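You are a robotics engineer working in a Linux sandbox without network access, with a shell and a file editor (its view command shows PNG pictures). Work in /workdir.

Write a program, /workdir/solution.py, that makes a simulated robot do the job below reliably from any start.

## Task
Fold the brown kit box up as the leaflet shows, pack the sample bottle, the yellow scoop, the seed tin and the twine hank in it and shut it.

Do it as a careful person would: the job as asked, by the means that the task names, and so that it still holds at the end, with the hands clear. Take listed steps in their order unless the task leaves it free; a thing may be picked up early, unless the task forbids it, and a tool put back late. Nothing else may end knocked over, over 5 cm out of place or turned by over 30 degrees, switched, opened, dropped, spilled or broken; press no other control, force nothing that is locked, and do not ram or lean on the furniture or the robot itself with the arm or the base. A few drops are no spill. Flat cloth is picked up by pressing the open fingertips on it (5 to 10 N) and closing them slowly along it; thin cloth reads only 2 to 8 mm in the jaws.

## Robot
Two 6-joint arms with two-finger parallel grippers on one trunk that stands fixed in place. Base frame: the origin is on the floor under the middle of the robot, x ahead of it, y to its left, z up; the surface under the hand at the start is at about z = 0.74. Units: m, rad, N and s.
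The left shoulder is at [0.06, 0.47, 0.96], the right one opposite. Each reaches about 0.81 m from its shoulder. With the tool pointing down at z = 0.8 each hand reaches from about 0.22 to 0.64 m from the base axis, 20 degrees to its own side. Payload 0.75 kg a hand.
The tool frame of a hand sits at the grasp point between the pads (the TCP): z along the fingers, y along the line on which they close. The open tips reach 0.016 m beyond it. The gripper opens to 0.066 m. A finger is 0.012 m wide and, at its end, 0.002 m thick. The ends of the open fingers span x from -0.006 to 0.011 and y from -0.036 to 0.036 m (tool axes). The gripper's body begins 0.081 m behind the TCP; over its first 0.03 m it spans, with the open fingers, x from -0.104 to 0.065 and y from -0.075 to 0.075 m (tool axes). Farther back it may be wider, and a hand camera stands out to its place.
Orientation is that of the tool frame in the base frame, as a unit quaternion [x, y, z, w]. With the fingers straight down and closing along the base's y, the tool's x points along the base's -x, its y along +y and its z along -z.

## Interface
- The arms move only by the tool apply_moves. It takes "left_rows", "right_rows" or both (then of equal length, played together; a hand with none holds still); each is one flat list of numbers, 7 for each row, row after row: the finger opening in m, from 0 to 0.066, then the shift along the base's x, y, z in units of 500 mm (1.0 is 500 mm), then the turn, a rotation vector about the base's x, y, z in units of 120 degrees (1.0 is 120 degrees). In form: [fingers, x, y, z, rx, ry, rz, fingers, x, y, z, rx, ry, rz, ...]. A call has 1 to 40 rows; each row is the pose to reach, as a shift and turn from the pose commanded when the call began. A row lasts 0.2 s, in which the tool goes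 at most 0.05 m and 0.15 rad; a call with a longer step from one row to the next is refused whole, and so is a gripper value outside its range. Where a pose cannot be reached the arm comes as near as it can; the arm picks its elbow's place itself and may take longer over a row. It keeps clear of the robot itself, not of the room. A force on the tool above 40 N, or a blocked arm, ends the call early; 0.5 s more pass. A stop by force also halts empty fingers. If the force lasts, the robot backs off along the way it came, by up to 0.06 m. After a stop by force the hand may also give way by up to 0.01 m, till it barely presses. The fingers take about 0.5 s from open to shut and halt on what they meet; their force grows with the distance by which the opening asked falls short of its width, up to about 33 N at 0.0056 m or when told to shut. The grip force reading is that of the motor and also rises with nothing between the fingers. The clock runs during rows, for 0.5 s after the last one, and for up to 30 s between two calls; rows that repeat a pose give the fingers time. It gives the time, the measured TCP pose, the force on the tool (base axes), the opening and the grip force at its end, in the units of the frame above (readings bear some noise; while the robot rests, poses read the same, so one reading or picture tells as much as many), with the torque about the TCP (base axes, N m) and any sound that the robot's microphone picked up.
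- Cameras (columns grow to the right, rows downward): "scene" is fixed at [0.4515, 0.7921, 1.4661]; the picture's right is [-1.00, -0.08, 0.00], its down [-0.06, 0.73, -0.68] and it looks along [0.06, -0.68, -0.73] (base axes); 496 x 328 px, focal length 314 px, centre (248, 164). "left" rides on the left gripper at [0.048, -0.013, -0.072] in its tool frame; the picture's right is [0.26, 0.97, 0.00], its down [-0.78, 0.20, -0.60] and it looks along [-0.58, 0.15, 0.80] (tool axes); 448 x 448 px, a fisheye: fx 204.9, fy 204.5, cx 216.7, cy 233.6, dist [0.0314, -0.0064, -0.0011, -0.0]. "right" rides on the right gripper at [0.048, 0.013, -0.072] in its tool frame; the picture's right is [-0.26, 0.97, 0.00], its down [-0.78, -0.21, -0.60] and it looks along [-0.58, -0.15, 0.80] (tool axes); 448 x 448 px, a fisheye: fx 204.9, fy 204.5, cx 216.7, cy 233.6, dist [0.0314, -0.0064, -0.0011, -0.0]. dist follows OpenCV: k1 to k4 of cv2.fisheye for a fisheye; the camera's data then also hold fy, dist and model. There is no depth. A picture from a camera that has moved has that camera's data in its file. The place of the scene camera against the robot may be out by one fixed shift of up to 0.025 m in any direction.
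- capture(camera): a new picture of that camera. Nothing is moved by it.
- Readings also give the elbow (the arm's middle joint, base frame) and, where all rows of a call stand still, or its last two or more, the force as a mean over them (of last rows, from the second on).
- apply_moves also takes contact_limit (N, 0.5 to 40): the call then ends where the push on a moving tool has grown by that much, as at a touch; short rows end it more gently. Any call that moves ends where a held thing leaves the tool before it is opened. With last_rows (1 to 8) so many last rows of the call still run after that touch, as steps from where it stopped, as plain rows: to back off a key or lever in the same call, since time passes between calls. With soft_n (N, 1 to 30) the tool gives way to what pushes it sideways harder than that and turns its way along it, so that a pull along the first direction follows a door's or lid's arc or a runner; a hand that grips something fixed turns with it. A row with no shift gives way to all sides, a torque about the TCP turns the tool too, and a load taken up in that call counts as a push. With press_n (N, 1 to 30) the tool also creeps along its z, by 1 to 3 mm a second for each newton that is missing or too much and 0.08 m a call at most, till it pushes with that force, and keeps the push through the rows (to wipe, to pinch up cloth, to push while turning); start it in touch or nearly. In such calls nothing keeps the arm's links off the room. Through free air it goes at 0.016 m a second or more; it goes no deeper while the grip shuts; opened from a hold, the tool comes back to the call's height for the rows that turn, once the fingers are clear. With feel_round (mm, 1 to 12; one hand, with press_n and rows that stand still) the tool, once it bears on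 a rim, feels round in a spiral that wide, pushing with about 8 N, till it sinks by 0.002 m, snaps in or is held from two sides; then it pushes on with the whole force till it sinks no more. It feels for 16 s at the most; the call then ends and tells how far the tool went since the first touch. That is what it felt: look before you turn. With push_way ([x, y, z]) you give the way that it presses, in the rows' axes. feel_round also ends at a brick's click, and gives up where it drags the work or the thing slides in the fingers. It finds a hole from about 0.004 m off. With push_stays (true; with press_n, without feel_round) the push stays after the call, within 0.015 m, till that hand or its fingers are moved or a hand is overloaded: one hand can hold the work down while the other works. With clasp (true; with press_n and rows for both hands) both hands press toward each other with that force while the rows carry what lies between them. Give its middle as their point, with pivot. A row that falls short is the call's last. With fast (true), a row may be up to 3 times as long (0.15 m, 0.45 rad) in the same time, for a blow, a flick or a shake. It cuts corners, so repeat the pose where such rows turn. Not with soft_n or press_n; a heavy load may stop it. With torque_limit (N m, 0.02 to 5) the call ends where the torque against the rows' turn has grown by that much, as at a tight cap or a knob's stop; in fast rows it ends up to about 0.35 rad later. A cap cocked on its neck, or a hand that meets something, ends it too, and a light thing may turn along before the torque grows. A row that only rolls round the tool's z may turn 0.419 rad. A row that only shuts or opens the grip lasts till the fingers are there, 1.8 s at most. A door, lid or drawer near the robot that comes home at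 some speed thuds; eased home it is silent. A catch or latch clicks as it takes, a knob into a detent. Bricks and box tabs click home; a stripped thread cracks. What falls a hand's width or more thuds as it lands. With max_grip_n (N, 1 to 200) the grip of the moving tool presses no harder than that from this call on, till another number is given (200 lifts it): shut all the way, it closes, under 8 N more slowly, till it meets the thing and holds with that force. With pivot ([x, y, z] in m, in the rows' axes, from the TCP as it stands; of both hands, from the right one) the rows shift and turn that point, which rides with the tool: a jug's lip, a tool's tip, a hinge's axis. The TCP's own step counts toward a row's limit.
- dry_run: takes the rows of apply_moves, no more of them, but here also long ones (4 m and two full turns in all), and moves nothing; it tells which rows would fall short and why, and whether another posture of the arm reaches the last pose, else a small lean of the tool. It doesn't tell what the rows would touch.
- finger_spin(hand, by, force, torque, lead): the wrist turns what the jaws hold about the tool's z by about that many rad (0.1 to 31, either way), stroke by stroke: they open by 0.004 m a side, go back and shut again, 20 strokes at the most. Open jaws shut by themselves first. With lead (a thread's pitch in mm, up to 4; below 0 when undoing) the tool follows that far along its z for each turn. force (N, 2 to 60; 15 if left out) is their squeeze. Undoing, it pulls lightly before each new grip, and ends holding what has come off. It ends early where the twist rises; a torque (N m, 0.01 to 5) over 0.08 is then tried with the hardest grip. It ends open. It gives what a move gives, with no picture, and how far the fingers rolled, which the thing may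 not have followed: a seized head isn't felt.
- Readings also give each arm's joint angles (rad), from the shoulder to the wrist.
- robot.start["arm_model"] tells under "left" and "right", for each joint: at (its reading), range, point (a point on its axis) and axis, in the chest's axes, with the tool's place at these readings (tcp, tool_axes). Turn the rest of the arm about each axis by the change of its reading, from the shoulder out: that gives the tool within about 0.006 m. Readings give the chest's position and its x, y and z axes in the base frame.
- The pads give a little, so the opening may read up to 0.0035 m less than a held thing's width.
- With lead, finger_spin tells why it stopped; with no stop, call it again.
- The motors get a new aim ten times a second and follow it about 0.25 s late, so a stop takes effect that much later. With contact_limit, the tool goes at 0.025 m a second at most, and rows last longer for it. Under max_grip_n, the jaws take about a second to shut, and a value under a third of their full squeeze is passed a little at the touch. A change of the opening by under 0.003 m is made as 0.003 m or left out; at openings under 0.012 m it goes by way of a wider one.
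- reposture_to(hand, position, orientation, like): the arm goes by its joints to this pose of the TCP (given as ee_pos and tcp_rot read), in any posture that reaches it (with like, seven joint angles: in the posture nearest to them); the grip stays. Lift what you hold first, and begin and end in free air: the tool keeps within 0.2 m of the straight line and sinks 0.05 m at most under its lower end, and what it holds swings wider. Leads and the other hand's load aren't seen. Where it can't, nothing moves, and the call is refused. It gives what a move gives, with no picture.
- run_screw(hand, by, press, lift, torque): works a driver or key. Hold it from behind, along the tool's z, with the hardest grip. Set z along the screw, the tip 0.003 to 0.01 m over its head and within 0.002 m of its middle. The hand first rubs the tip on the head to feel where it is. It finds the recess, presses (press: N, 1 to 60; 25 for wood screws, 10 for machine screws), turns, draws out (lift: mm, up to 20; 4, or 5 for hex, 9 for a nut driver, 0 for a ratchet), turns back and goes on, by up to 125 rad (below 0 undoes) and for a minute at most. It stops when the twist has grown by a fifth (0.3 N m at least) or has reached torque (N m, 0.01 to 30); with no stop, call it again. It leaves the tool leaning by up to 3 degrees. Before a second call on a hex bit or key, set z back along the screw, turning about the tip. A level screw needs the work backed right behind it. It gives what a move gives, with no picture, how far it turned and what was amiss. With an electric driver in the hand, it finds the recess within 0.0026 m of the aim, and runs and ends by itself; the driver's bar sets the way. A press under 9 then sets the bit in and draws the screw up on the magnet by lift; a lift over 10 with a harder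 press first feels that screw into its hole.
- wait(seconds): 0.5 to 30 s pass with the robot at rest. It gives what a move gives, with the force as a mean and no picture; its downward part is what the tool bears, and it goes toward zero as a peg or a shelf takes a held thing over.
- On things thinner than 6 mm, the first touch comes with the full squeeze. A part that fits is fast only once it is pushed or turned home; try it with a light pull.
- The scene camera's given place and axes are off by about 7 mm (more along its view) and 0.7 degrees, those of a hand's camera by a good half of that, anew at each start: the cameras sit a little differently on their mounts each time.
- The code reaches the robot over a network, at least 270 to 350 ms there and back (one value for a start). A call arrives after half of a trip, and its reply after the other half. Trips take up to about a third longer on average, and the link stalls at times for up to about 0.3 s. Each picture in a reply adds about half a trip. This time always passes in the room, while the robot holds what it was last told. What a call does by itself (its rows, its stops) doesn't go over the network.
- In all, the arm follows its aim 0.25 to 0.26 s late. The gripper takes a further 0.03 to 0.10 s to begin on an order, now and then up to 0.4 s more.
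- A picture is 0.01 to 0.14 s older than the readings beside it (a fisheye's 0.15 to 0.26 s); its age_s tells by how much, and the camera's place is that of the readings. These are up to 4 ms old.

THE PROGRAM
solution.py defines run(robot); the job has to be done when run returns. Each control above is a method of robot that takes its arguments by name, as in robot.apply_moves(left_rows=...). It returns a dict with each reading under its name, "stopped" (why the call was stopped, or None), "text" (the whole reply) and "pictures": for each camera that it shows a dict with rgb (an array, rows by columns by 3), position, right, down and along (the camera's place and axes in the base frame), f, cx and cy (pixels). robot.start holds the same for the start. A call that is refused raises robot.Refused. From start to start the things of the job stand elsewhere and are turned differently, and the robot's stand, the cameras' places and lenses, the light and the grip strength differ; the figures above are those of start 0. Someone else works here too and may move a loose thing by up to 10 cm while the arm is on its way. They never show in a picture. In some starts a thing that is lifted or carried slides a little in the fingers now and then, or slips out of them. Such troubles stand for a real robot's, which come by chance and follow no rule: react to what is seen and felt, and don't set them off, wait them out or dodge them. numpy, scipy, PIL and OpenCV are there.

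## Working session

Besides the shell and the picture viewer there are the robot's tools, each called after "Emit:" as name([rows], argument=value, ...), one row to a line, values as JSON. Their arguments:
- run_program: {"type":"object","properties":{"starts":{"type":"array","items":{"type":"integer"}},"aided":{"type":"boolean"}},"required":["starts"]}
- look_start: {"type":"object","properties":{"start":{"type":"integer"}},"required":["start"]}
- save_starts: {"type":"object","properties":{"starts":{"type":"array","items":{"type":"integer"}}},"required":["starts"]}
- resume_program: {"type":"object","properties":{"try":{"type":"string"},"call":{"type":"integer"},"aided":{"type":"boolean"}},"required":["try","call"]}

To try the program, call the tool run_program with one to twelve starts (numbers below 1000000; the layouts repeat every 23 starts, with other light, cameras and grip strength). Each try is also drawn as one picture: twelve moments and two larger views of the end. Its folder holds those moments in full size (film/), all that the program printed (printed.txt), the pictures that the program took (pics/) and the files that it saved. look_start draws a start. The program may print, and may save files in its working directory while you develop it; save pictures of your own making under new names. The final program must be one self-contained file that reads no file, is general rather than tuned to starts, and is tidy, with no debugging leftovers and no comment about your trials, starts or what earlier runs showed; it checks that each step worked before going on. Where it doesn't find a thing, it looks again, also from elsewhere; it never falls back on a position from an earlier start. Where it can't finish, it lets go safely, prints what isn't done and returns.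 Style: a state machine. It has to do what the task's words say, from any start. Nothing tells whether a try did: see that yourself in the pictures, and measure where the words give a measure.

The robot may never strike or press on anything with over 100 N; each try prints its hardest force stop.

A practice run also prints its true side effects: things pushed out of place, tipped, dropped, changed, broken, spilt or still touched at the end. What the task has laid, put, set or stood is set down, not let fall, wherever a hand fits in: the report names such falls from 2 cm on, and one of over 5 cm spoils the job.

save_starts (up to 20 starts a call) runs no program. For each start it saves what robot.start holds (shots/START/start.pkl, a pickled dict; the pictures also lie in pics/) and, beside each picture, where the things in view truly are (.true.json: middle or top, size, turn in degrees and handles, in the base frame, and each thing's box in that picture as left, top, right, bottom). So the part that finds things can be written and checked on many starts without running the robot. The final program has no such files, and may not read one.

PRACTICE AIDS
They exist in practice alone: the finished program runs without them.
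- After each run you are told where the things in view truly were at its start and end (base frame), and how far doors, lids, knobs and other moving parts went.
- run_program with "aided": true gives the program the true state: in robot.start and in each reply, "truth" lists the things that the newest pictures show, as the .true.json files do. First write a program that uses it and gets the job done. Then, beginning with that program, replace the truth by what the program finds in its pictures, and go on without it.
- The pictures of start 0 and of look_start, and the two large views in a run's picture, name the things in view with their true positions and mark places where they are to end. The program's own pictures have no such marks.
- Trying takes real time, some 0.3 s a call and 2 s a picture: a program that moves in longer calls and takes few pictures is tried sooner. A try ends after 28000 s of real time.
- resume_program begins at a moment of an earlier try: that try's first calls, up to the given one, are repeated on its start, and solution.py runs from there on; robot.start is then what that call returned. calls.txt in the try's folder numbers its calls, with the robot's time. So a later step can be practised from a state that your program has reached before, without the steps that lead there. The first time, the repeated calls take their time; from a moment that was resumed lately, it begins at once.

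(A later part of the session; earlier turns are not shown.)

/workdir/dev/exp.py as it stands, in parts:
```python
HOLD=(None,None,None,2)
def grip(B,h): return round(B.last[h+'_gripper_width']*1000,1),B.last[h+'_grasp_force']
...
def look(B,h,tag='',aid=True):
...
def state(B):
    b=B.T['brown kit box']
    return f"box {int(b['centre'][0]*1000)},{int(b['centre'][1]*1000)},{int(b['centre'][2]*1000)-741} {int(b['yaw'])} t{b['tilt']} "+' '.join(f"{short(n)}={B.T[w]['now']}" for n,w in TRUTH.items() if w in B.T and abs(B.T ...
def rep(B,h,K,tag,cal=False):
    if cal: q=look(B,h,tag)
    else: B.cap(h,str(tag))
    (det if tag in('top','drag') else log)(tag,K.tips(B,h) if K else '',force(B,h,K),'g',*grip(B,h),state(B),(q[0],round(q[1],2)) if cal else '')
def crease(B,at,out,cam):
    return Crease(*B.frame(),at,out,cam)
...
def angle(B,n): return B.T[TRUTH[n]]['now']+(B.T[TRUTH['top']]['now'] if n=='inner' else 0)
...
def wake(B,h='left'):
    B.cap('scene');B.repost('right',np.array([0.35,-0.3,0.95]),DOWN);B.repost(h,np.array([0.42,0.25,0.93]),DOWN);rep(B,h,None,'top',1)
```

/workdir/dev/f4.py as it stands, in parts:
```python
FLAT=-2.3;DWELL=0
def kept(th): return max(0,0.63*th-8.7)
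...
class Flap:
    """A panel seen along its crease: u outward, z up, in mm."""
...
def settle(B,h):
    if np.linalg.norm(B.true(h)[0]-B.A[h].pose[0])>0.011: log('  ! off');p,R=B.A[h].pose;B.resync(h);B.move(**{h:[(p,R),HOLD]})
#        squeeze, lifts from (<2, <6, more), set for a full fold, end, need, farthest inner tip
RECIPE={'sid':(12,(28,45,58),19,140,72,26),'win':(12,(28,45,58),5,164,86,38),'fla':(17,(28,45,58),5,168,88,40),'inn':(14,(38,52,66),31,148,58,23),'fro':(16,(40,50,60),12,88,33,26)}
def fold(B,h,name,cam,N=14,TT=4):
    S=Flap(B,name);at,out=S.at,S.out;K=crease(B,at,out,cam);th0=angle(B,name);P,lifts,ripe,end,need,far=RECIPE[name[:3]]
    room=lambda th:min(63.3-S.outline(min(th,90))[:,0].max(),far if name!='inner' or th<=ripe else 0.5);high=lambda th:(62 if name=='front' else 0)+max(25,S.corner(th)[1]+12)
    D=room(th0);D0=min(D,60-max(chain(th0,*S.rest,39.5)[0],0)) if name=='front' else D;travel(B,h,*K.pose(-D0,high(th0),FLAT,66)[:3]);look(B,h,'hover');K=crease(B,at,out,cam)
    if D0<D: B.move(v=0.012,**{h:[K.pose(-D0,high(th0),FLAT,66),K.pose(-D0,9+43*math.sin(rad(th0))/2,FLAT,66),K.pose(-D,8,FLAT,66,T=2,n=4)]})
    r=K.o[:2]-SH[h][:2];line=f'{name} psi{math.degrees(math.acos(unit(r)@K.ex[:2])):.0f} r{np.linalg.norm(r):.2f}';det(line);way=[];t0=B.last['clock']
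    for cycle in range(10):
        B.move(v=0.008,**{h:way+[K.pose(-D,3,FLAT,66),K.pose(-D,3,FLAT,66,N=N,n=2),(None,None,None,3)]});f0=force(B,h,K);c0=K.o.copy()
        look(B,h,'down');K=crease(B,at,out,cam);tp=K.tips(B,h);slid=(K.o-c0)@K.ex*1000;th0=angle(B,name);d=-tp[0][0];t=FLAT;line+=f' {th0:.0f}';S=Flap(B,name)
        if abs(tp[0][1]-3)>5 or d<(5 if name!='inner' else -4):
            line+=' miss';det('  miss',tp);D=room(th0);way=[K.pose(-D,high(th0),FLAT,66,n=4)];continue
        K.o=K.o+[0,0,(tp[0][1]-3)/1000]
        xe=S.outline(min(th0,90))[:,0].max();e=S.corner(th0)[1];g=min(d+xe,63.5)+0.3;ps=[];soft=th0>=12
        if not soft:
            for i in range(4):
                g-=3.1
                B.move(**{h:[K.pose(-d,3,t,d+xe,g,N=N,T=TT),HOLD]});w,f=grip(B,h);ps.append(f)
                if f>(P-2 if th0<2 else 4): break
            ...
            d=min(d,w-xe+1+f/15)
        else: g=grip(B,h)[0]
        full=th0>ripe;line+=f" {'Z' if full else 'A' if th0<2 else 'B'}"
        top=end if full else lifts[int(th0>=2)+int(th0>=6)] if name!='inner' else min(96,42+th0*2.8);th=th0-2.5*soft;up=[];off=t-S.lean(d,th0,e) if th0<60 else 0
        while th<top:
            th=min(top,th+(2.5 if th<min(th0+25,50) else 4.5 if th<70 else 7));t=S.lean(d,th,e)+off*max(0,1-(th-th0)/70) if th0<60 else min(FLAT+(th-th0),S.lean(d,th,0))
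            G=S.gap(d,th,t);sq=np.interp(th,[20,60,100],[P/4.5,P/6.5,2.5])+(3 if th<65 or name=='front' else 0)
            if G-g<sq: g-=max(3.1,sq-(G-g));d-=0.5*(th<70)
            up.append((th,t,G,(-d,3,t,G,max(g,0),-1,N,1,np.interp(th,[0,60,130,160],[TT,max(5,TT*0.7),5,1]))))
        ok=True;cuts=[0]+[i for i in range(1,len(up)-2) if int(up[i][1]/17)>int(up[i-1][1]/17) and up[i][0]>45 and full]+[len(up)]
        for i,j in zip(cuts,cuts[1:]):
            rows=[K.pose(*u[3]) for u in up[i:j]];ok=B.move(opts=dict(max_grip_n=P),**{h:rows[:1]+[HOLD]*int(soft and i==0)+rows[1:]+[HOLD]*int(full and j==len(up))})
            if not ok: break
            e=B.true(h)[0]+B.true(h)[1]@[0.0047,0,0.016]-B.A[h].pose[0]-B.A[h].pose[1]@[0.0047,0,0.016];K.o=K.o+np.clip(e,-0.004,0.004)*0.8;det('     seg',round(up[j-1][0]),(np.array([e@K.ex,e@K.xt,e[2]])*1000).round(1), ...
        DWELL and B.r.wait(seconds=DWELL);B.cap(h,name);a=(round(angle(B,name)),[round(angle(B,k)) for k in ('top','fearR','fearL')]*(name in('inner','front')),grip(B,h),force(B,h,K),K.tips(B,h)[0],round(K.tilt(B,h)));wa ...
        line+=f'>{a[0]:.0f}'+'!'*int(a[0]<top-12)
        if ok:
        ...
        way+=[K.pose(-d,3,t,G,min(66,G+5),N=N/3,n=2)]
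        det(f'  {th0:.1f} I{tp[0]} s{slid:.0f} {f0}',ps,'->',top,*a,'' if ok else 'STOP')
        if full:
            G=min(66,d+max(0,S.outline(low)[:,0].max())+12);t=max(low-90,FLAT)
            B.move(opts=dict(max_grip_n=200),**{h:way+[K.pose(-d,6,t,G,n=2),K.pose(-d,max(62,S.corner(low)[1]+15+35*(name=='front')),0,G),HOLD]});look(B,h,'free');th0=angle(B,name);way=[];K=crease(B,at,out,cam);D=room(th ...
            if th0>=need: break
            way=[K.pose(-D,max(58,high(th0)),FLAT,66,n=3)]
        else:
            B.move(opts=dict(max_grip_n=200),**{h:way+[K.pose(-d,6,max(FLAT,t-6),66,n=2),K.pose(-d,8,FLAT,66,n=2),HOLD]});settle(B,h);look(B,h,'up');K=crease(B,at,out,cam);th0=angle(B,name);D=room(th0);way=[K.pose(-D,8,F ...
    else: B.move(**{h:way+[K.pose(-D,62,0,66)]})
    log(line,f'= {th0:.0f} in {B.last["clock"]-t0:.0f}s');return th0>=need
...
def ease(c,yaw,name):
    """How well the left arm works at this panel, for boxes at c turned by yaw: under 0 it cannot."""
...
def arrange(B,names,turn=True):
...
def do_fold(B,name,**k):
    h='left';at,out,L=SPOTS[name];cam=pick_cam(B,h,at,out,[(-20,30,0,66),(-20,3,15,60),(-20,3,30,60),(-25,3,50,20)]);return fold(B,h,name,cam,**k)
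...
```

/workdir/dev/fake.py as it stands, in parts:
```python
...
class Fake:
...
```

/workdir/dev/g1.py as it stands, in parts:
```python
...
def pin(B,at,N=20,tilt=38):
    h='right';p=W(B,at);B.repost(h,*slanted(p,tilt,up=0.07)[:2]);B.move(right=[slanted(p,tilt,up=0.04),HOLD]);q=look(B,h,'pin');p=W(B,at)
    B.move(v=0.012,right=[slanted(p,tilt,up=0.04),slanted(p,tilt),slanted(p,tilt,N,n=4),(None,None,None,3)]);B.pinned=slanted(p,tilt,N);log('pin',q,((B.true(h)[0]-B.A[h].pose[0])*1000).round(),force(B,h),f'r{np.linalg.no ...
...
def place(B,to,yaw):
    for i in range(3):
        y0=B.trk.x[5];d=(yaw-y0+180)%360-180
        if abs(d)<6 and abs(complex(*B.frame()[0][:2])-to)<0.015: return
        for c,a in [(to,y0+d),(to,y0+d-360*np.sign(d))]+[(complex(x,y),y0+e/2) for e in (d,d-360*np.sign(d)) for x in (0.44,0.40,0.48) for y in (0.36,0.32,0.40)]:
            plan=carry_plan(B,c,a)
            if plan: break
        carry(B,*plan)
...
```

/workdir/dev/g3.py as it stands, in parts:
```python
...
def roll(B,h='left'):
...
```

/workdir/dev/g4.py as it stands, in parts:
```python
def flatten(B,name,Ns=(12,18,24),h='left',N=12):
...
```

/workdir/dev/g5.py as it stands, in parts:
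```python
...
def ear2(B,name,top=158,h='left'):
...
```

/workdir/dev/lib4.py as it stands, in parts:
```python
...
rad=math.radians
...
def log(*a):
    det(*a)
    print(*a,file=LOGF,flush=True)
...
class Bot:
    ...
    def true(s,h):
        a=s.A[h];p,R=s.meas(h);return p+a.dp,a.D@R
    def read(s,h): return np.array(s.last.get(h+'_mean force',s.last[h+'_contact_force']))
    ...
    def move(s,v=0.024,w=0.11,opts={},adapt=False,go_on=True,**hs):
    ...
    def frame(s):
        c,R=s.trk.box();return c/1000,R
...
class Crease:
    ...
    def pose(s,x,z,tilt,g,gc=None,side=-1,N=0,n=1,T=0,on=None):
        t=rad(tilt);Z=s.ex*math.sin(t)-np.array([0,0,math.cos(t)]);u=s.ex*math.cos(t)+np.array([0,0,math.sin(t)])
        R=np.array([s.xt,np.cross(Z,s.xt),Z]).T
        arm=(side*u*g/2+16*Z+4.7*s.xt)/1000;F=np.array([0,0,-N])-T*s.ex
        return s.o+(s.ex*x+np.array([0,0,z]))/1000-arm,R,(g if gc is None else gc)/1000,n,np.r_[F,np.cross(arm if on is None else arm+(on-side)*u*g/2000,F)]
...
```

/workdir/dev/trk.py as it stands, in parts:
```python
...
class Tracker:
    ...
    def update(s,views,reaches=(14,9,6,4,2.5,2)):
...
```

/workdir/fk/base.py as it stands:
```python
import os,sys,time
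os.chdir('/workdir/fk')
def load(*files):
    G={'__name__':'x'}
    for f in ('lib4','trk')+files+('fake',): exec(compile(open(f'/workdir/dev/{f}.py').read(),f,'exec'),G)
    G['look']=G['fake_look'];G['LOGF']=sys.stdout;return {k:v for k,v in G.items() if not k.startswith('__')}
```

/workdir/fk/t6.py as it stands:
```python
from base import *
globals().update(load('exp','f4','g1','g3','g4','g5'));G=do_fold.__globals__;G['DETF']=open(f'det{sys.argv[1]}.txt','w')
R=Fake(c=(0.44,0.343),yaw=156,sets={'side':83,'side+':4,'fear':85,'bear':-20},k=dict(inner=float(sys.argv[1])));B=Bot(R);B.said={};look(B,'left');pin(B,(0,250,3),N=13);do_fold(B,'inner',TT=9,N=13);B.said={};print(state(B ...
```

View /workdir/v/a.png

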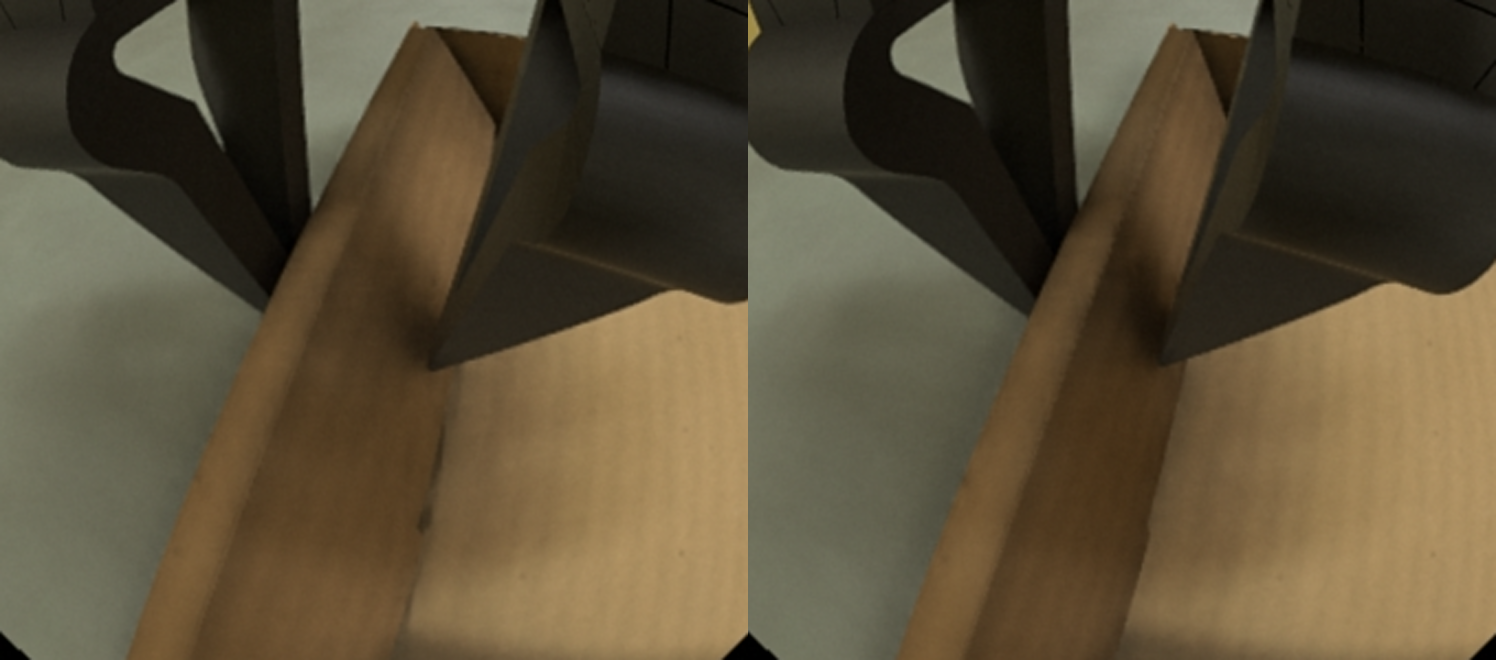

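```bash
cd /workdir; python - <<'E'
import pickle,cv2,numpy as np
L=pickle.load(open('runs/048_start17/log.pkl','rb'))
ims=[cv2.resize(L[j]['pic']['rgb'][...,::-1][::-1,::-1][110:440,40:340],None,fx=1.6,fy=1.6,interpolation=cv2.INTER_CUBIC) for j in (30,31,32)]
cv2.imwrite('v/a.png',np.hstack(ims))
for j in range(28,36):
    T={t['name'][14:]:t for t in L[j]['truth']}
    print(j,L[j]['last']['clock'],L[j]['last']['left_gripper_width'],L[j]['last']['left_ee_pos'],[(k,T[k]['now']) for k in ('inner wall','wall top','front wall') if k in T],T.get('inner wall',{}).get('handles'))
X=pickle.load(open('runs/048_start17/texts.pkl','rb'))
for t in X:
    if any(k in t[4].lower() for k in('sound','click','microphone','thud')): print(t[0],[l for l in t[4].split('\n') if any(k in l.lower() for k in('sound','click','microphone','thud'))])
E
```

```text
28 408.7 0.0373 [0.4718, 0.3758, 0.7886] [('inner wall', 16.4), ('wall top', 98.4), ('front wall', 87.3)] [[0.459, 0.359, 0.771]]
29 410.3 0.0373 [0.4718, 0.3759, 0.7886] [('inner wall', 16.4), ('wall top', 98.5), ('front wall', 87.3)] [[0.459, 0.359, 0.771]]
30 412.2 0.0278 [0.473, 0.3767, 0.7795] [('inner wall', 55.9), ('wall top', 98.3), ('front wall', 88.4)] [[0.466, 0.372, 0.753]]
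31 414.0 0.0267 [0.4717, 0.3775, 0.7756] [('inner wall', 49.7), ('wall top', 98.0), ('front wall', 88.3)] [[0.464, 0.369, 0.755]]
32 416.7 0.0197 [0.4735, 0.3805, 0.7751] [('inner wall', 59.9), ('wall top', 97.6), ('front wall', 88.5)] [[0.467, 0.374, 0.752]]
33 418.3 0.0197 [0.4736, 0.3806, 0.775] [('inner wall', 60.2), ('wall top', 97.5), ('front wall', 88.5)] [[0.467, 0.374, 0.752]]
34 420.2 0.0192 [0.4755, 0.3801, 0.7752] [('inner wall', 61.4), ('wall top', 96.6), ('front wall', 88.5)] [[0.469, 0.373, 0.752]]
35 421.8 0.0189 [0.4756, 0.3803, 0.7751] [('inner wall', 62.2), ('wall top', 96.0), ('front wall', 88.5)] [[0.469, 0.373, 0.752]]
```

View /workdir/v/a.png

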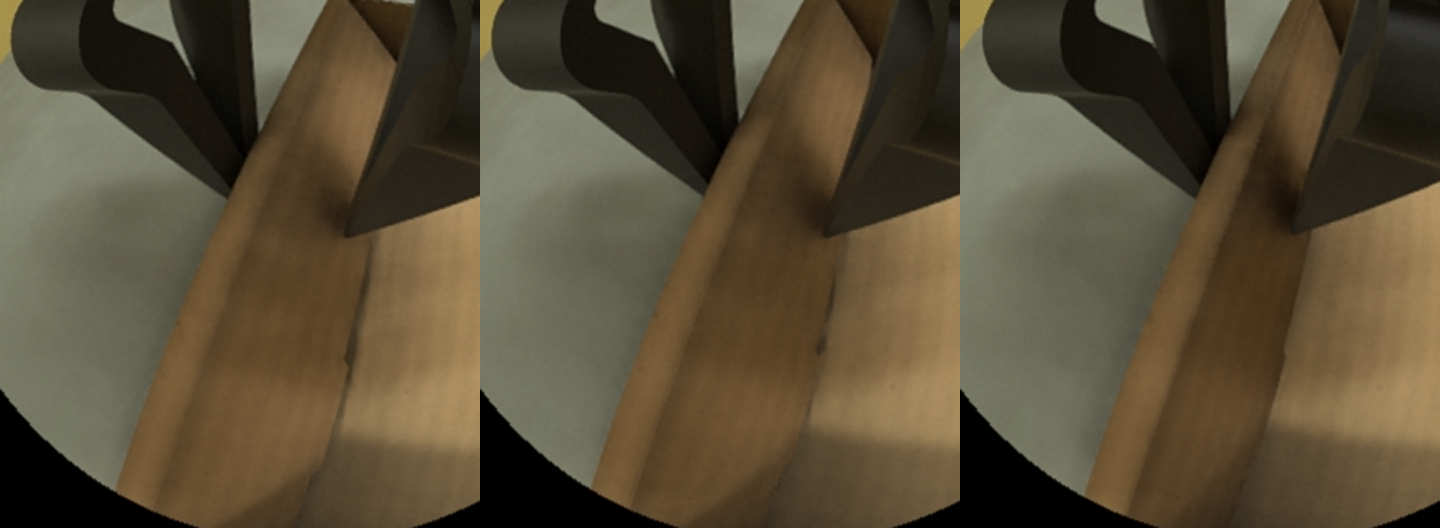

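```bash
cd /workdir; python - <<'E'
s=open('dev/f4.py').read()
s=s.replace("B.move(v=0.008,**{h:way+[K.pose(-D,3,FLAT,66),K.pose(-D,3,FLAT,66,N=N,n=2),(None,None,None,3)]})","groove=name=='inner' and D<2;zt=3+groove*7*math.sin(rad(S.rest[0]));B.move(v=0.008,**{h:way+[K.pose(-D,zt,FLAT,66),K.pose(-D,zt,FLAT,66,N=N*(0.5 if groove else 1),n=2,T=-4*groove),(None,None,None,3)]})")
s=s.replace("if abs(tp[0][1]-3)>5 or","if abs(tp[0][1]-zt)>5 or")
s=s.replace("np.interp(th,[0,60,130,160],[TT,max(5,TT*0.7),5,1]))))","-4 if groove else np.interp(th,[0,60,130,160],[TT,max(5,TT*0.7),5,1]))))")
s=s.replace("settle(B,h);look(B,h,'up');K=crease(B,at,out,cam);th0=angle(B,name);D=room(th0);way=[K.pose(-D,8,FLAT,66,n=2)]","settle(B,h);look(B,h,'up');K=crease(B,at,out,cam);th0=angle(B,name);S=Flap(B,name);D=room(th0);way=[K.pose(-D,8+5*(D<2),FLAT,66,n=2)]")
s=s.replace("'inn':(14,(38,52,66),31,148,58,23)","'inn':(14,(38,52,66),28,148,58,23)")
open('dev/f4.py','w').write(s)
E
cd fk; (python t6.py 1.2 & python t6.py 1.0; wait; python t6.py 0.8 & python t6.py 1.35; wait) | grep -v pin; cat det1.35.txt | cut -c1-170 | tail -8
```

```text
inner psi69 r0.43 0 A>33 7 B>49 16 B>72! 26 B>69! 34 Z>82! 48 Z>137 = 75 in 77s
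box 440,342,0 155 t0 top=30.5 inn=44.9 siR=83.1 feR=85.0 beR=-20.0 siL=83.1 feL=85.0 beL=-20.0
inner psi69 r0.43 0 A>32 8 B>49! 17 B>74! 28 Z>70! 29 Z>71! 30 Z>74! 31 Z>75! 33 Z>79! 38 Z>88! 50 Z>137 = 74 in 151s
box 442,344,0 155 t0 top=38.9 inn=34.9 siR=83.0 feR=85.0 beR=-20.0 siL=83.0 feL=85.0 beL=-20.0
inner psi69 r0.43 0 A>35 9 B>60 23 B>95 46 Z>137 = 72 in 48s
box 439,342,0 156 t0 top=1.6 inn=70.4 siR=83.3 feR=85.0 beR=-20.0 siL=82.9 feL=85.0 beL=-20.0
inner psi69 r0.43 0 A>32 8 B>50! 18 B>79! 31 Z>76! 31 Z>74! 31 Z>74! 31 Z>74! 31 Z>74! 31 Z>74! 31 Z>74! = 33 in 153s
box 443,343,0 155 t0 top=33.7 siR=83.0 feR=85.0 beR=-20.0 siL=83.0 feL=85.0 beL=-20.0
     seg 65 [-2.1 -0.3  2.5] 20:-6,3,16 (30.5, 14.0)
     seg 148 [ 7.  -1.6 14. ] 24:-3,6,24 (31.6, 14.0)
  31.1 I[0.4, 7.6] s0 6:-4,0,7 [] -> 148 74 [64, 85, 85] (31.6, 14.0) 24:-3,6,24 [-5.9, 1.3] 51 
     seg 49 [ 0.1 -0.1  2.6] 15:-5,2,15 (30.9, 14.0)
     seg 65 [-2.1 -0.3  2.5] 20:-6,3,16 (30.5, 14.0)
     seg 148 [ 7.  -1.6 14. ] 24:-3,6,24 (31.6, 14.0)
  31.1 I[0.4, 7.6] s0 6:-4,0,7 [] -> 148 74 [64, 85, 85] (31.6, 14.0) 24:-3,6,24 [-5.9, 1.3] 51 
inner psi69 r0.43 0 A>32 8 B>50! 18 B>79! 31 Z>76! 31 Z>74! 31 Z>74! 31 Z>74! 31 Z>74! 31 Z>74! 31 Z>74! = 33 in 153s
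```

```bash
cd /workdir
python - <<'E'
s=open('dev/f4.py').read()
s=s.replace("FLAT=-2.3;DWELL=0","FLAT=-2.3;DWELL=0;GROOVE=999")
s=s.replace("far if name!='inner' or th<=ripe else 0.5","far if name!='inner' or th<GROOVE else 0.5")
s=s.replace("'inn':(14,(38,52,66),28,148,58,23)","'inn':(14,(38,52,66),19,142,58,23)")
open('dev/f4.py','w').write(s)
E
cat > dev/g6.py <<'E'
def tray(B):
    h='left';wake(B);c,Rb=B.frame();sides=sorted(('sideR','sideL'),key=lambda n:-max(ease(complex(x,c[1]),B.trk.x[5],n)-abs(x-c[0])*3 for x in np.arange(0.35,0.5,0.01)))
    for i,n in enumerate(sides):
        arrange(B,[n],i>0)
        if not do_fold(B,n): return
        flatten(B,n,(12,17,21))
    place(B,0.44+0.345j,156);log(state(B),B.last['clock']);p=pin(B,(0,250,3),N=13);ear2(B,'fearR');ear2(B,'fearL');log('calls',B.last['clock'])
    if do_fold(B,'inner',TT=9,N=13): log(state(B));return do_fold(B,'front',N=13,TT=9)
def job(B):
    if tray(B):
        roll(B);p,R=B.true('left');g=grip(B,'left')[0]/1000+0.016;B.move(left=[(p,R,min(g,0.066),4),(p+UP*0.06,R),HOLD]);rep(B,'left',None,'free',1)
E
cd fk; cat > t7.py <<'E'
from base import *
globals().update(load('exp','f4','g1','g3','g4','g5','g6'));G=do_fold.__globals__;G['DETF']=open('det.txt','w')
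R=Fake(c=(0.42,0.3),yaw=float(sys.argv[1]),k=dict(inner=0.75));B=Bot(R);B.said={};job(B);print(R.clicked,R.d.time)
E
python t7.py 40 | cut -c1-170
```

```text
sideL psi102 r0.39 0 A>5! 5 B>39 16 B>53 25 Z>78! 48 Z>128 = 72 in 60s
 d43 135 [[-42.0, 4.5], [-21.3, 26.1]] 15:4,1,13 g 29.9 3.9 box 465,318,0 40 t0 siL=133.9 feL=-4.0 beL=-4.5 
 150 P12 [[-49.1, 10.9], [-21.4, 23.7]] 14:6,2,16 g 30.5 5.8 box 466,318,0 40 t0 siL=136.6 feL=-6.9 beL=-7.6 
 157 P17 [[-50.0, 12.0], [-20.8, 21.7]] 21:8,3,23 g 30.8 6.7 box 466,318,0 40 t0 siL=138.2 feL=-8.6 beL=-9.3 
 168 P21 [[-49.7, 15.2], [-19.3, 19.3]] 30:9,5,32 g 30.7 6.3 box 466,318,0 40 t0 siL=139.5 feL=-10.1 beL=-11.2 
sideL a32 = box 471,324,0 41 t0 siL=79.3 beL=-1.2 in 21s
sideR psi50 r0.49 0 A>26 9 B>43! 18 B>49 22 Z>60! 30 Z>78! 43 Z>133 = 74 in 78s
 d44 135 [[-42.4, 4.5], [-21.3, 26.5]] 13:4,0,12 g 30.5 4.0 box 416,286,0 40 t0 siR=133.9 feR=-3.9 beR=-4.4 siL=75.3 
 150 P12 [[-49.4, 11.7], [-21.5, 24.8]] 12:5,2,14 g 30.8 5.2 box 416,286,0 40 t0 siR=135.7 feR=-5.9 beR=-6.5 
 157 P17 [[-50.5, 12.9], [-21.0, 22.8]] 19:6,3,20 g 31.1 6.1 box 416,286,0 40 t0 siR=137.4 feR=-7.8 beR=-8.4 
 168 P21 [[-49.9, 16.0], [-19.4, 20.3]] 27:5,4,26 g 30.8 5.2 box 416,286,0 40 t0 siR=138.7 feR=-9.0 beR=-9.8 
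sideR a33 = box 408,280,0 39 t0 siR=78.4 siL=75.2 in 21s
box 439,343,0 155 t0  209.4
pin (200, 0.9) [-1. -0. -0.] 11:-0,-0,13 r0.65
fearR -0>156/158 side 89 (3.6, 11.9) 12:-1,-0,1 = box 439,344,0 155 t0 siR=77.9 feR=89.2 in 14s
fearL 0>158/158 side 87 (5.4, 12.0) 15:1,-1,1 = box 439,344,0 155 t0 siR=76.0 feR=88.2 siL=79.1 feL=90.0 in 17s
calls 247.2
inner psi68 r0.43 0 A>36 10 B>62 24 Z>141 = 77 in 38s
box 438,342,0 155 t0 inn=77.2 siR=74.7 feR=86.6 siL=75.9 feL=87.9
front psi75 r0.41 0 A>38 16 Z>72! = 34 in 27s
roll box 436,341,0 156 t0 fro=34.7 inn=77.1 siR=74.5 feR=85.8 siL=75.4 feL=86.9
up H7 V2 [[-62.8, 38.7], [3.2, 38.8]] 15:7,1,4 g 66.0 0.0 box 436,341,0 156 t0 fro=87.1 inn=76.4 siR=74.4 feR=88.9 feL=88.9 
  H7 V4 [[-63.0, 38.6], [3.0, 38.8]] 15:6,1,6 g 66.0 0.0 box 436,341,0 156 t0 fro=87.2 inn=76.3 
tilt H7 V4 [[-37.3, 84.6], [5.3, 34.2]] 11:8,-1,2 g 66.0 0.0 box 436,341,0 156 t0 fro=82.0 inn=75.9 feR=88.8 
  H9 V2 [[-38.9, 85.9], [3.4, 35.2]] 10:11,-3,1 g 66.0 0.0 box 436,341,1 156 t1 fro=84.9 inn=75.8 feL=88.8 
over H9 V2 [[-25.6, 66.6], [0.4, 35.4]] 12:8,-0,2 g 40.6 1.8 box 435,340,1 156 t1 fro=89.6 inn=75.4 siR=74.5 feR=91.5 feL=89.9 
90 H6 V6 [[-36.6, 51.0], [-0.1, 33.7]] 18:5,-1,4 g 40.4 1.2 box 435,340,0 156 t0 fro=91.0 top=3.0 inn=89.4 siR=76.8 feR=93.5 siL=77.0 feL=94.2 
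  H4 V5 [[-35.9, 50.8], [0.7, 33.7]] 17:3,-0,2 g 40.4 1.2 box 435,340,0 156 t0 fro=89.4 top=3.1 inn=91.2 siR=77.1 feR=91.2 siL=77.2 feL=91.8 
115 H3 V9 [[-33.2, 39.7], [0.6, 32.8]] 14:2,2,9 g 34.5 1.7 box 435,340,0 156 t0 fro=89.7 top=5.4 inn=107.8 siR=80.1 feR=89.7 siL=80.2 feL=89.7 
  H2 V9 [[-33.2, 39.5], [0.6, 32.6]] 12:0,3,8 g 34.5 1.8 box 435,340,0 156 t0 fro=89.5 top=5.5 inn=108.1 siR=80.5 siL=80.5 
140 H3 V9 [[-27.5, 33.1], [0.4, 31.4]] 14:1,6,16 g 27.9 10.2 box 435,340,0 156 t0 fro=89.9 top=8.0 inn=120.6 siR=82.5 siL=82.5 feL=89.8 
  H2 V12 [[-26.5, 32.5], [0.4, 30.9]] 14:-1,9,18 g 27.0 7.2 box 435,340,0 156 t0 fro=89.8 inn=122.5 siR=83.4 siL=83.4 feL=89.7 
160 H3 V10 [[-19.4, 27.2], [0.2, 27.0]] 25:0,6,20 g 19.7 16.9 box 436,340,0 156 t0 fro=90.0 top=20.9 inn=129.3 siR=85.6 feR=89.8 siL=85.6 feL=89.8 
  H2 V14 [[-16.8, 23.3], [0.3, 23.2]] 23:-1,6,18 g 17.1 8.1 box 436,340,0 156 t0 fro=90.1 top=30.1 siR=87.0 siL=87.0 
180 H2 V12 [[-8.1, 14.8], [0.1, 15.1]] 18:0,3,13 g 8.2 25.6 box 436,340,0 156 t0 fro=90.6 top=49.9 inn=129.4 siR=88.8 feR=90.0 siL=88.8 feL=90.0 
  H-0 V13 [[-8.4, 13.9], [0.1, 14.2]] 18:-2,4,13 g 8.5 26.2 box 436,340,0 156 t0 fro=90.5 top=51.2 inn=128.3 siR=88.9 siL=88.9 
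free  12:-2,-6,-2 g 25.7 4.0 box 434,337,45 156 t12 fro=87.6 top=36.3 inn=116.1 lid=1.9 fla=9.4 feR=89.5 feL=89.5 (200, 0.9)
False 343.2000000009106
```

```bash
cd /workdir; bash mk.sh dev/lib4.py dev/trk.py dev/exp.py dev/f4.py dev/g1.py dev/g3.py dev/g4.py dev/g5.py dev/g6.py
```

```text
(no output)
```

Emit:
run_program(starts=[0,3,9,12], aided=true)

```text
start 0: the program ran to its end; ended at 416 s after 217 calls; force stops 3, the hardest at 44 N; side effects: kit front is still touched; kit inner is still touched; kit flap is still touched; picture: runs/049_start0/film.png
truly, at the start (base frame, m): brown kit box middle [0.47, 0.252, 0.741], turned -11.0 degrees; sample bottle middle [0.573, -0.021, 0.759], turned -90.0 degrees; brown kit box inside top [0.47, 0.254, 0.743], turned -11.0 degrees; yellow scoop middle [0.574, -0.127, 0.759], turned -90.0 degrees; seed tin middle [0.488, -0.013, 0.759], turned -90.0 degrees; twine hank middle [0.489, -0.123, 0.759], turned -90.0 degrees; brown kit box left front ear middle [0.332, 0.187, 0.741], turned to -0.0 degrees (shut 90.0, open 0.0); brown kit box left side middle [0.349, 0.276, 0.741], turned to 0.0 degrees (shut 90.0, open 0.0); brown kit box wall top middle [0.448, 0.141, 0.741], turned to -0.0 degrees (shut 90.0, open 0.0); brown kit box inner wall middle [0.444, 0.117, 0.741], turned to -0.0 degrees (shut 90.0, open 0.0); brown kit box front wall middle [0.453, 0.166, 0.741], turned to -0.0 degrees (shut 90.0, open 0.0); goods board middle [0.528, -0.068, 0.748], turned -90.0 degrees; brown kit box left back ear middle [0.366, 0.362, 0.741], turned to 0.0 degrees (shut 90.0, open 0.0); brown kit box back wall middle [0.487, 0.339, 0.741], turned to -0.0 degrees (shut 90.0, open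 0.0); brown kit box right front ear middle [0.574, 0.14, 0.741], turned to -0.0 degrees (shut 90.0, open 0.0); brown kit box right side middle [0.591, 0.229, 0.741], turned to 0.0 degrees (shut 90.0, open 0.0)
truly, at the end (base frame, m): brown kit box middle [0.453, 0.344, 0.768], turned 155.0 degrees; sample bottle middle [0.573, -0.021, 0.759], turned -90.0 degrees; brown kit box inside top [0.452, 0.343, 0.769], turned 155.0 degrees; yellow scoop middle [0.574, -0.127, 0.759], turned -90.0 degrees; seed tin middle [0.488, -0.013, 0.759], turned -90.0 degrees; twine hank middle [0.489, -0.123, 0.759], turned -90.0 degrees; brown kit box wall top middle [0.481, 0.403, 0.826], turned to 40.4 degrees (shut 90.0, open 0.0); brown kit box inner wall middle [0.472, 0.385, 0.817], turned to 84.0 degrees (shut 90.0, open 0.0); brown kit box lid flap middle [0.346, 0.12, 0.742], turned to 2.6 degrees (shut 90.0, open 0.0); brown kit box front wall middle [0.481, 0.404, 0.802], turned to 77.5 degrees (shut 90.0, open 0.0); brown kit box left front ear middle [0.546, 0.365, 0.802], turned to 88.4 degrees (shut 90.0, open 0.0); brown kit box lid middle [0.38, 0.191, 0.746], turned to 3.2 degrees (shut 90.0, open 0.0); brown kit box right side middle [0.359, 0.385, 0.789], turned to 87.7 degrees (shut 90.0, open 0.0); brown kit box left side middle [0.544, 0.297, 0.789], turned to 87.9 degrees (shut 90.0, open 0.0); brown kit box right lid wing middle [0.277, 0.237, 0.746], turned to 0.1 degrees (shut 90.0, open 0.0); brown kit box left lid wing middle [0.481, 0.14, 0.746], turned to 0.3 degrees (shut 90.0, open 0.0)
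truly, parts that move: brown kit box left front ear turns from 90 (shut) to 0 (open) degrees: -0 at the start, -42.6 to 156.3 on the way, 88.4 at the end; brown kit box left side turns from 90 (shut) to 0 (open) degrees: 0 at the start, 0 to 153.5 on the way, 87.9 at the end; brown kit box wall top turns from 90 (shut) to 0 (open) degrees: -0 at the start, -0 to 63.3 on the way, 40.4 at the end; brown kit box inner wall turns from 90 (shut) to 0 (open) degrees: -0 at the start, -0.1 to 117 on the way, 84 at the end; brown kit box front wall turns from 90 (shut) to 0 (open) degrees: -0 at the start, -1 to 90.7 on the way, 77.5 at the end; brown kit box left back ear turns from 90 (shut) to 0 (open) degrees: 0 at the start, -43.1 to 0 on the way, -26.5 at the end; brown kit box back wall turns from 90 (shut) to 0 (open) degrees: -0 at the start, -0.5 to 1.8 on the way, 1.8 at the end; brown kit box right front ear turns from 90 (shut) to 0 (open) degrees: -0 at the start, -28.3 to 153.3 on the way, 88.3 at the end

start 3: the program ran to its end; ended at 438 s after 216 calls; force stops 2, the hardest at 40 N; side effects: kit flap is still touched; picture: runs/049_start3/film.png
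truly, at the start (base frame, m): brown kit box middle [0.421, 0.289, 0.741], turned -76.0 degrees; sample bottle middle [0.431, -0.017, 0.759], turned 16.0 degrees; brown kit box inside top [0.423, 0.29, 0.743], turned -76.0 degrees; yellow scoop middle [0.534, 0.012, 0.759], turned 16.0 degrees; seed tin middle [0.446, -0.101, 0.759], turned 16.0 degrees; twine hank middle [0.552, -0.071, 0.759], turned 16.0 degrees; brown kit box front wall middle [0.335, 0.267, 0.741], turned to -0.0 degrees (shut 90.0, open 0.0); brown kit box wall top middle [0.311, 0.261, 0.741], turned to -0.0 degrees (shut 90.0, open 0.0); brown kit box inner wall middle [0.288, 0.255, 0.741], turned to -0.0 degrees (shut 90.0, open 0.0); brown kit box right front ear middle [0.364, 0.148, 0.741], turned to 0.0 degrees (shut 90.0, open 0.0); brown kit box right side middle [0.452, 0.17, 0.741], turned to 0.0 degrees (shut 90.0, open 0.0); brown kit box back wall middle [0.506, 0.311, 0.741], turned to -0.0 degrees (shut 90.0, open 0.0); brown kit box left front ear middle [0.303, 0.386, 0.741], turned to -0.0 degrees (shut 90.0, open 0.0); brown kit box left side middle [0.39, 0.409, 0.741], turned to 0.0 degrees (shut 90.0, open 0.0); brown kit box right back ear middle [0.536, 0.192, 0.741], turned to 0.0 degrees (shut 90.0, open 0.0); brown kit box left back ear middle [0.475, 0.43, 0.741], turned to 0.0 degrees (shut 90.0, open 0.0)
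truly, at the end (base frame, m): brown kit box middle [0.437, 0.343, 0.742], turned 157.0 degrees; sample bottle middle [0.431, -0.017, 0.759], turned 16.0 degrees; brown kit box inside top [0.437, 0.341, 0.743], turned 157.0 degrees; yellow scoop middle [0.534, 0.012, 0.759], turned 16.0 degrees; seed tin middle [0.446, -0.101, 0.759], turned 16.0 degrees; twine hank middle [0.552, -0.071, 0.759], turned 16.0 degrees; brown kit box lid flap middle [0.338, 0.114, 0.741], turned to 0.0 degrees (shut 90.0, open 0.0); brown kit box inner wall middle [0.469, 0.417, 0.796], turned to 75.6 degrees (shut 90.0, open 0.0); brown kit box wall top middle [0.475, 0.43, 0.778], turned to 9.6 degrees (shut 90.0, open 0.0); brown kit box lid middle [0.37, 0.186, 0.742], turned to -0.2 degrees (shut 90.0, open 0.0); brown kit box front wall middle [0.469, 0.416, 0.759], turned to 51.7 degrees (shut 90.0, open 0.0); brown kit box left front ear middle [0.533, 0.373, 0.765], turned to 85.2 degrees (shut 90.0, open 0.0); brown kit box right front ear middle [0.392, 0.434, 0.767], turned to 84.8 degrees (shut 90.0, open 0.0); brown kit box left lid wing middle [0.472, 0.139, 0.742], turned to 0.0 degrees (shut 90.0, open 0.0); brown kit box right lid wing middle [0.265, 0.228, 0.742], turned to 0.0 degrees (shut 90.0, open 0.0); brown kit box left side middle [0.532, 0.302, 0.763], turned to 85.9 degrees (shut 90.0, open 0.0)
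truly, parts that move: brown kit box front wall turns from 90 (shut) to 0 (open) degrees: -0 at the start, -0 to 96.3 on the way, 51.7 at the end; brown kit box wall top turns from 90 (shut) to 0 (open) degrees: -0 at the start, -0 to 24.1 on the way, 9.6 at the end; brown kit box inner wall turns from 90 (shut) to 0 (open) degrees: -0 at the start, -0 to 139.8 on the way, 75.6 at the end; brown kit box right front ear turns from 90 (shut) to 0 (open) degrees: 0 at the start, -8.2 to 154.4 on the way, 84.8 at the end; brown kit box right side turns from 90 (shut) to 0 (open) degrees: 0 at the start, 0 to 140.4 on the way, 80.9 at the end; brown kit box back wall turns from 90 (shut) to 0 (open) degrees: -0 at the start, -1.6 to 1.8 on the way, 1.8 at the end; brown kit box left front ear turns from 90 (shut) to 0 (open) degrees: -0 at the start, -30.5 to 156.9 on the way, 85.2 at the end; brown kit box left side turns from 90 (shut) to 0 (open) degrees: 0 at the start, 0 to 149.6 on the way, 85.9 at the end

start 9: the program ran to its end; ended at 425 s after 216 calls; force stops 2, the hardest at 42 N; side effects: kit flap is still touched; picture: runs/049_start9/film.png
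truly, at the start (base frame, m): brown kit box middle [0.445, 0.305, 0.741], turned -176.0 degrees; sample bottle middle [0.399, -0.105, 0.759], turned -109.0 degrees; brown kit box inside top [0.445, 0.303, 0.743], turned -176.0 degrees; yellow scoop middle [0.364, -0.206, 0.759], turned -109.0 degrees; seed tin middle [0.322, -0.069, 0.759], turned -109.0 degrees; twine hank middle [0.286, -0.173, 0.759], turned -109.0 degrees; brown kit box right side middle [0.322, 0.296, 0.741], turned to 0.0 degrees (shut 90.0, open 0.0); goods board middle [0.342, -0.134, 0.748], turned -109.0 degrees; brown kit box back wall middle [0.452, 0.217, 0.741], turned to -0.0 degrees (shut 90.0, open 0.0); brown kit box right back ear middle [0.329, 0.208, 0.741], turned to 0.0 degrees (shut 90.0, open 0.0); brown kit box front wall middle [0.439, 0.393, 0.741], turned to -0.0 degrees (shut 90.0, open 0.0); brown kit box right front ear middle [0.316, 0.386, 0.741], turned to -0.0 degrees (shut 90.0, open 0.0); brown kit box wall top middle [0.437, 0.418, 0.741], turned to -0.0 degrees (shut 90.0, open 0.0); brown kit box inner wall middle [0.435, 0.442, 0.741], turned to -0.0 degrees (shut 90.0, open 0.0); brown kit box lid middle [0.458, 0.134, 0.741], turned to -0.0 degrees (shut 90.0, open 0.0); brown kit box left side middle [0.568, 0.313, 0.741], turned to 0.0 degrees (shut 90.0, open 0.0)
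truly, at the end (base frame, m): brown kit box middle [0.451, 0.343, 0.741], turned 155.0 degrees; brown kit box inside top [0.45, 0.341, 0.743], turned 155.0 degrees; yellow scoop middle [0.364, -0.206, 0.759], turned -109.0 degrees; seed tin middle [0.322, -0.069, 0.759], turned -109.0 degrees; twine hank middle [0.286, -0.173, 0.759], turned -109.0 degrees; brown kit box lid flap middle [0.344, 0.117, 0.741], turned to 0.0 degrees (shut 90.0, open 0.0); brown kit box lid middle [0.377, 0.188, 0.742], turned to -0.3 degrees (shut 90.0, open 0.0); brown kit box inner wall middle [0.492, 0.429, 0.791], turned to 1.3 degrees (shut 90.0, open 0.0); brown kit box left front ear middle [0.553, 0.366, 0.77], turned to 85.4 degrees (shut 90.0, open 0.0); brown kit box front wall middle [0.487, 0.419, 0.753], turned to 31.9 degrees (shut 90.0, open 0.0); brown kit box wall top middle [0.495, 0.435, 0.768], turned to 73.6 degrees (shut 90.0, open 0.0); brown kit box left side middle [0.549, 0.296, 0.762], turned to 71.9 degrees (shut 90.0, open 0.0); brown kit box right front ear middle [0.404, 0.437, 0.77], turned to 85.4 degrees (shut 90.0, open 0.0); brown kit box back wall middle [0.413, 0.263, 0.742], turned to 0.2 degrees (shut 90.0, open 0.0); brown kit box right side middle [0.353, 0.389, 0.762], turned to 71.6 degrees (shut 90.0, open 0.0); brown kit box right lid wing middle [0.274, 0.234, 0.742], turned to 0.6 degrees (shut 90.0, open 0.0)
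truly, parts that move: brown kit box right side turns from 90 (shut) to 0 (open) degrees: 0 at the start, 0 to 147.2 on the way, 71.6 at the end; brown kit box back wall turns from 90 (shut) to 0 (open) degrees: -0 at the start, -1.7 to 0.2 on the way, 0.2 at the end; brown kit box right back ear turns from 90 (shut) to 0 (open) degrees: 0 at the start, -24.4 to 0.1 on the way, -9.6 at the end; brown kit box front wall turns from 90 (shut) to 0 (open) degrees: -0 at the start, -0 to 84.3 on the way, 31.9 at the end; brown kit box right front ear turns from 90 (shut) to 0 (open) degrees: -0 at the start, -24.1 to 155.6 on the way, 85.4 at the end; brown kit box wall top turns from 90 (shut) to 0 (open) degrees: -0 at the start, -0 to 134.2 on the way, 73.6 at the end; brown kit box inner wall turns from 90 (shut) to 0 (open) degrees: -0 at the start, -1.3 to 14.8 on the way, 1.3 at the end; brown kit box lid turns from 90 (shut) to 0 (open) degrees: -0 at the start, -0.7 to 0.1 on the way, -0.3 at the end

start 12: the program ran to its end; ended at 14 s after 8 calls; force stops 0; side effects: none; picture: runs/049_start12/film.png
truly, at the start (base frame, m): brown kit box middle [0.392, 0.114, 0.741], turned -32.0 degrees; sample bottle middle [0.359, -0.277, 0.759], turned 111.0 degrees; brown kit box inside top [0.393, 0.115, 0.743], turned -32.0 degrees; yellow scoop middle [0.321, -0.177, 0.759], turned 111.0 degrees; seed tin middle [0.442, -0.255, 0.759], turned 111.0 degrees; twine hank middle [0.403, -0.152, 0.759], turned 111.0 degrees; brown kit box wall top middle [0.332, 0.018, 0.741], turned to -0.0 degrees (shut 90.0, open 0.0); brown kit box front wall middle [0.345, 0.039, 0.741], turned to -0.0 degrees (shut 90.0, open 0.0); brown kit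 box inner wall middle [0.319, -0.003, 0.741], turned to -0.0 degrees (shut 90.0, open 0.0); brown kit box left front ear middle [0.24, 0.103, 0.741], turned to -0.0 degrees (shut 90.0, open 0.0); brown kit box left side middle [0.288, 0.18, 0.741], turned to 0.0 degrees (shut 90.0, open 0.0); goods board middle [0.385, -0.218, 0.748], turned 111.0 degrees; brown kit box right front ear middle [0.448, -0.028, 0.741], turned to -0.0 degrees (shut 90.0, open 0.0); brown kit box back wall middle [0.439, 0.189, 0.741], turned to -0.0 degrees (shut 90.0, open 0.0); brown kit box left back ear middle [0.335, 0.253, 0.741], turned to 0.0 degrees (shut 90.0, open 0.0); brown kit box right side middle [0.496, 0.048, 0.741], turned to 0.0 degrees (shut 90.0, open 0.0)
truly, at the end (base frame, m): brown kit box middle [0.442, 0.156, 0.742], turned -31.0 degrees; sample bottle middle [0.359, -0.277, 0.759], turned 111.0 degrees; brown kit box inside top [0.443, 0.158, 0.743], turned -31.0 degrees; yellow scoop middle [0.321, -0.177, 0.759], turned 111.0 degrees; seed tin middle [0.442, -0.255, 0.759], turned 111.0 degrees; twine hank middle [0.403, -0.152, 0.759], turned 111.0 degrees; brown kit box back wall middle [0.487, 0.232, 0.742], turned to -0.0 degrees (shut 90.0, open 0.0); brown kit box front wall middle [0.397, 0.08, 0.742], turned to 0.0 degrees (shut 90.0, open 0.0); brown kit box wall top middle [0.385, 0.059, 0.742], turned to 0.0 degrees (shut 90.0, open 0.0); brown kit box left side middle [0.336, 0.219, 0.742], turned to 0.0 degrees (shut 90.0, open 0.0); brown kit box right side middle [0.548, 0.094, 0.742], turned to 0.0 degrees (shut 90.0, open 0.0); brown kit box inner wall middle [0.372, 0.038, 0.742], turned to 0.0 degrees (shut 90.0, open 0.0); brown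 kit box left back ear middle [0.381, 0.294, 0.742], turned to 0.0 degrees (shut 90.0, open 0.0); brown kit box left front ear middle [0.291, 0.141, 0.742], turned to 0.0 degrees (shut 90.0, open 0.0); brown kit box right back ear middle [0.593, 0.169, 0.742], turned to 0.0 degrees (shut 90.0, open 0.0); brown kit box right front ear middle [0.502, 0.016, 0.742], turned to 0.0 degrees (shut 90.0, open 0.0)
truly, parts that move: brown kit box wall top turns from 90 (shut) to 0 (open) degrees: -0 at the start, -0 to -0 on the way, 0 at the end; brown kit box front wall turns from 90 (shut) to 0 (open) degrees: -0 at the start, -0 to -0 on the way, 0 at the end; brown kit box inner wall turns from 90 (shut) to 0 (open) degrees: -0 at the start, -0 to -0 on the way, 0 at the end; brown kit box left front ear turns from 90 (shut) to 0 (open) degrees: -0 at the start, -0 to -0 on the way, 0 at the end; brown kit box left side turns from 90 (shut) to 0 (open) degrees: 0 at the start, 0 to 0 on the way, 0 at the end; brown kit box right front ear turns from 90 (shut) to 0 (open) degrees: -0 at the start, -0 to -0 on the way, 0 at the end; brown kit box back wall turns from 90 (shut) to 0 (open) degrees: -0 at the start, -0 to -0 on the way, -0 at the end; brown kit box left back ear turns from 90 (shut) to 0 (open) degrees: 0 at the start, 0 to 0 on the way, 0 at the end
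```

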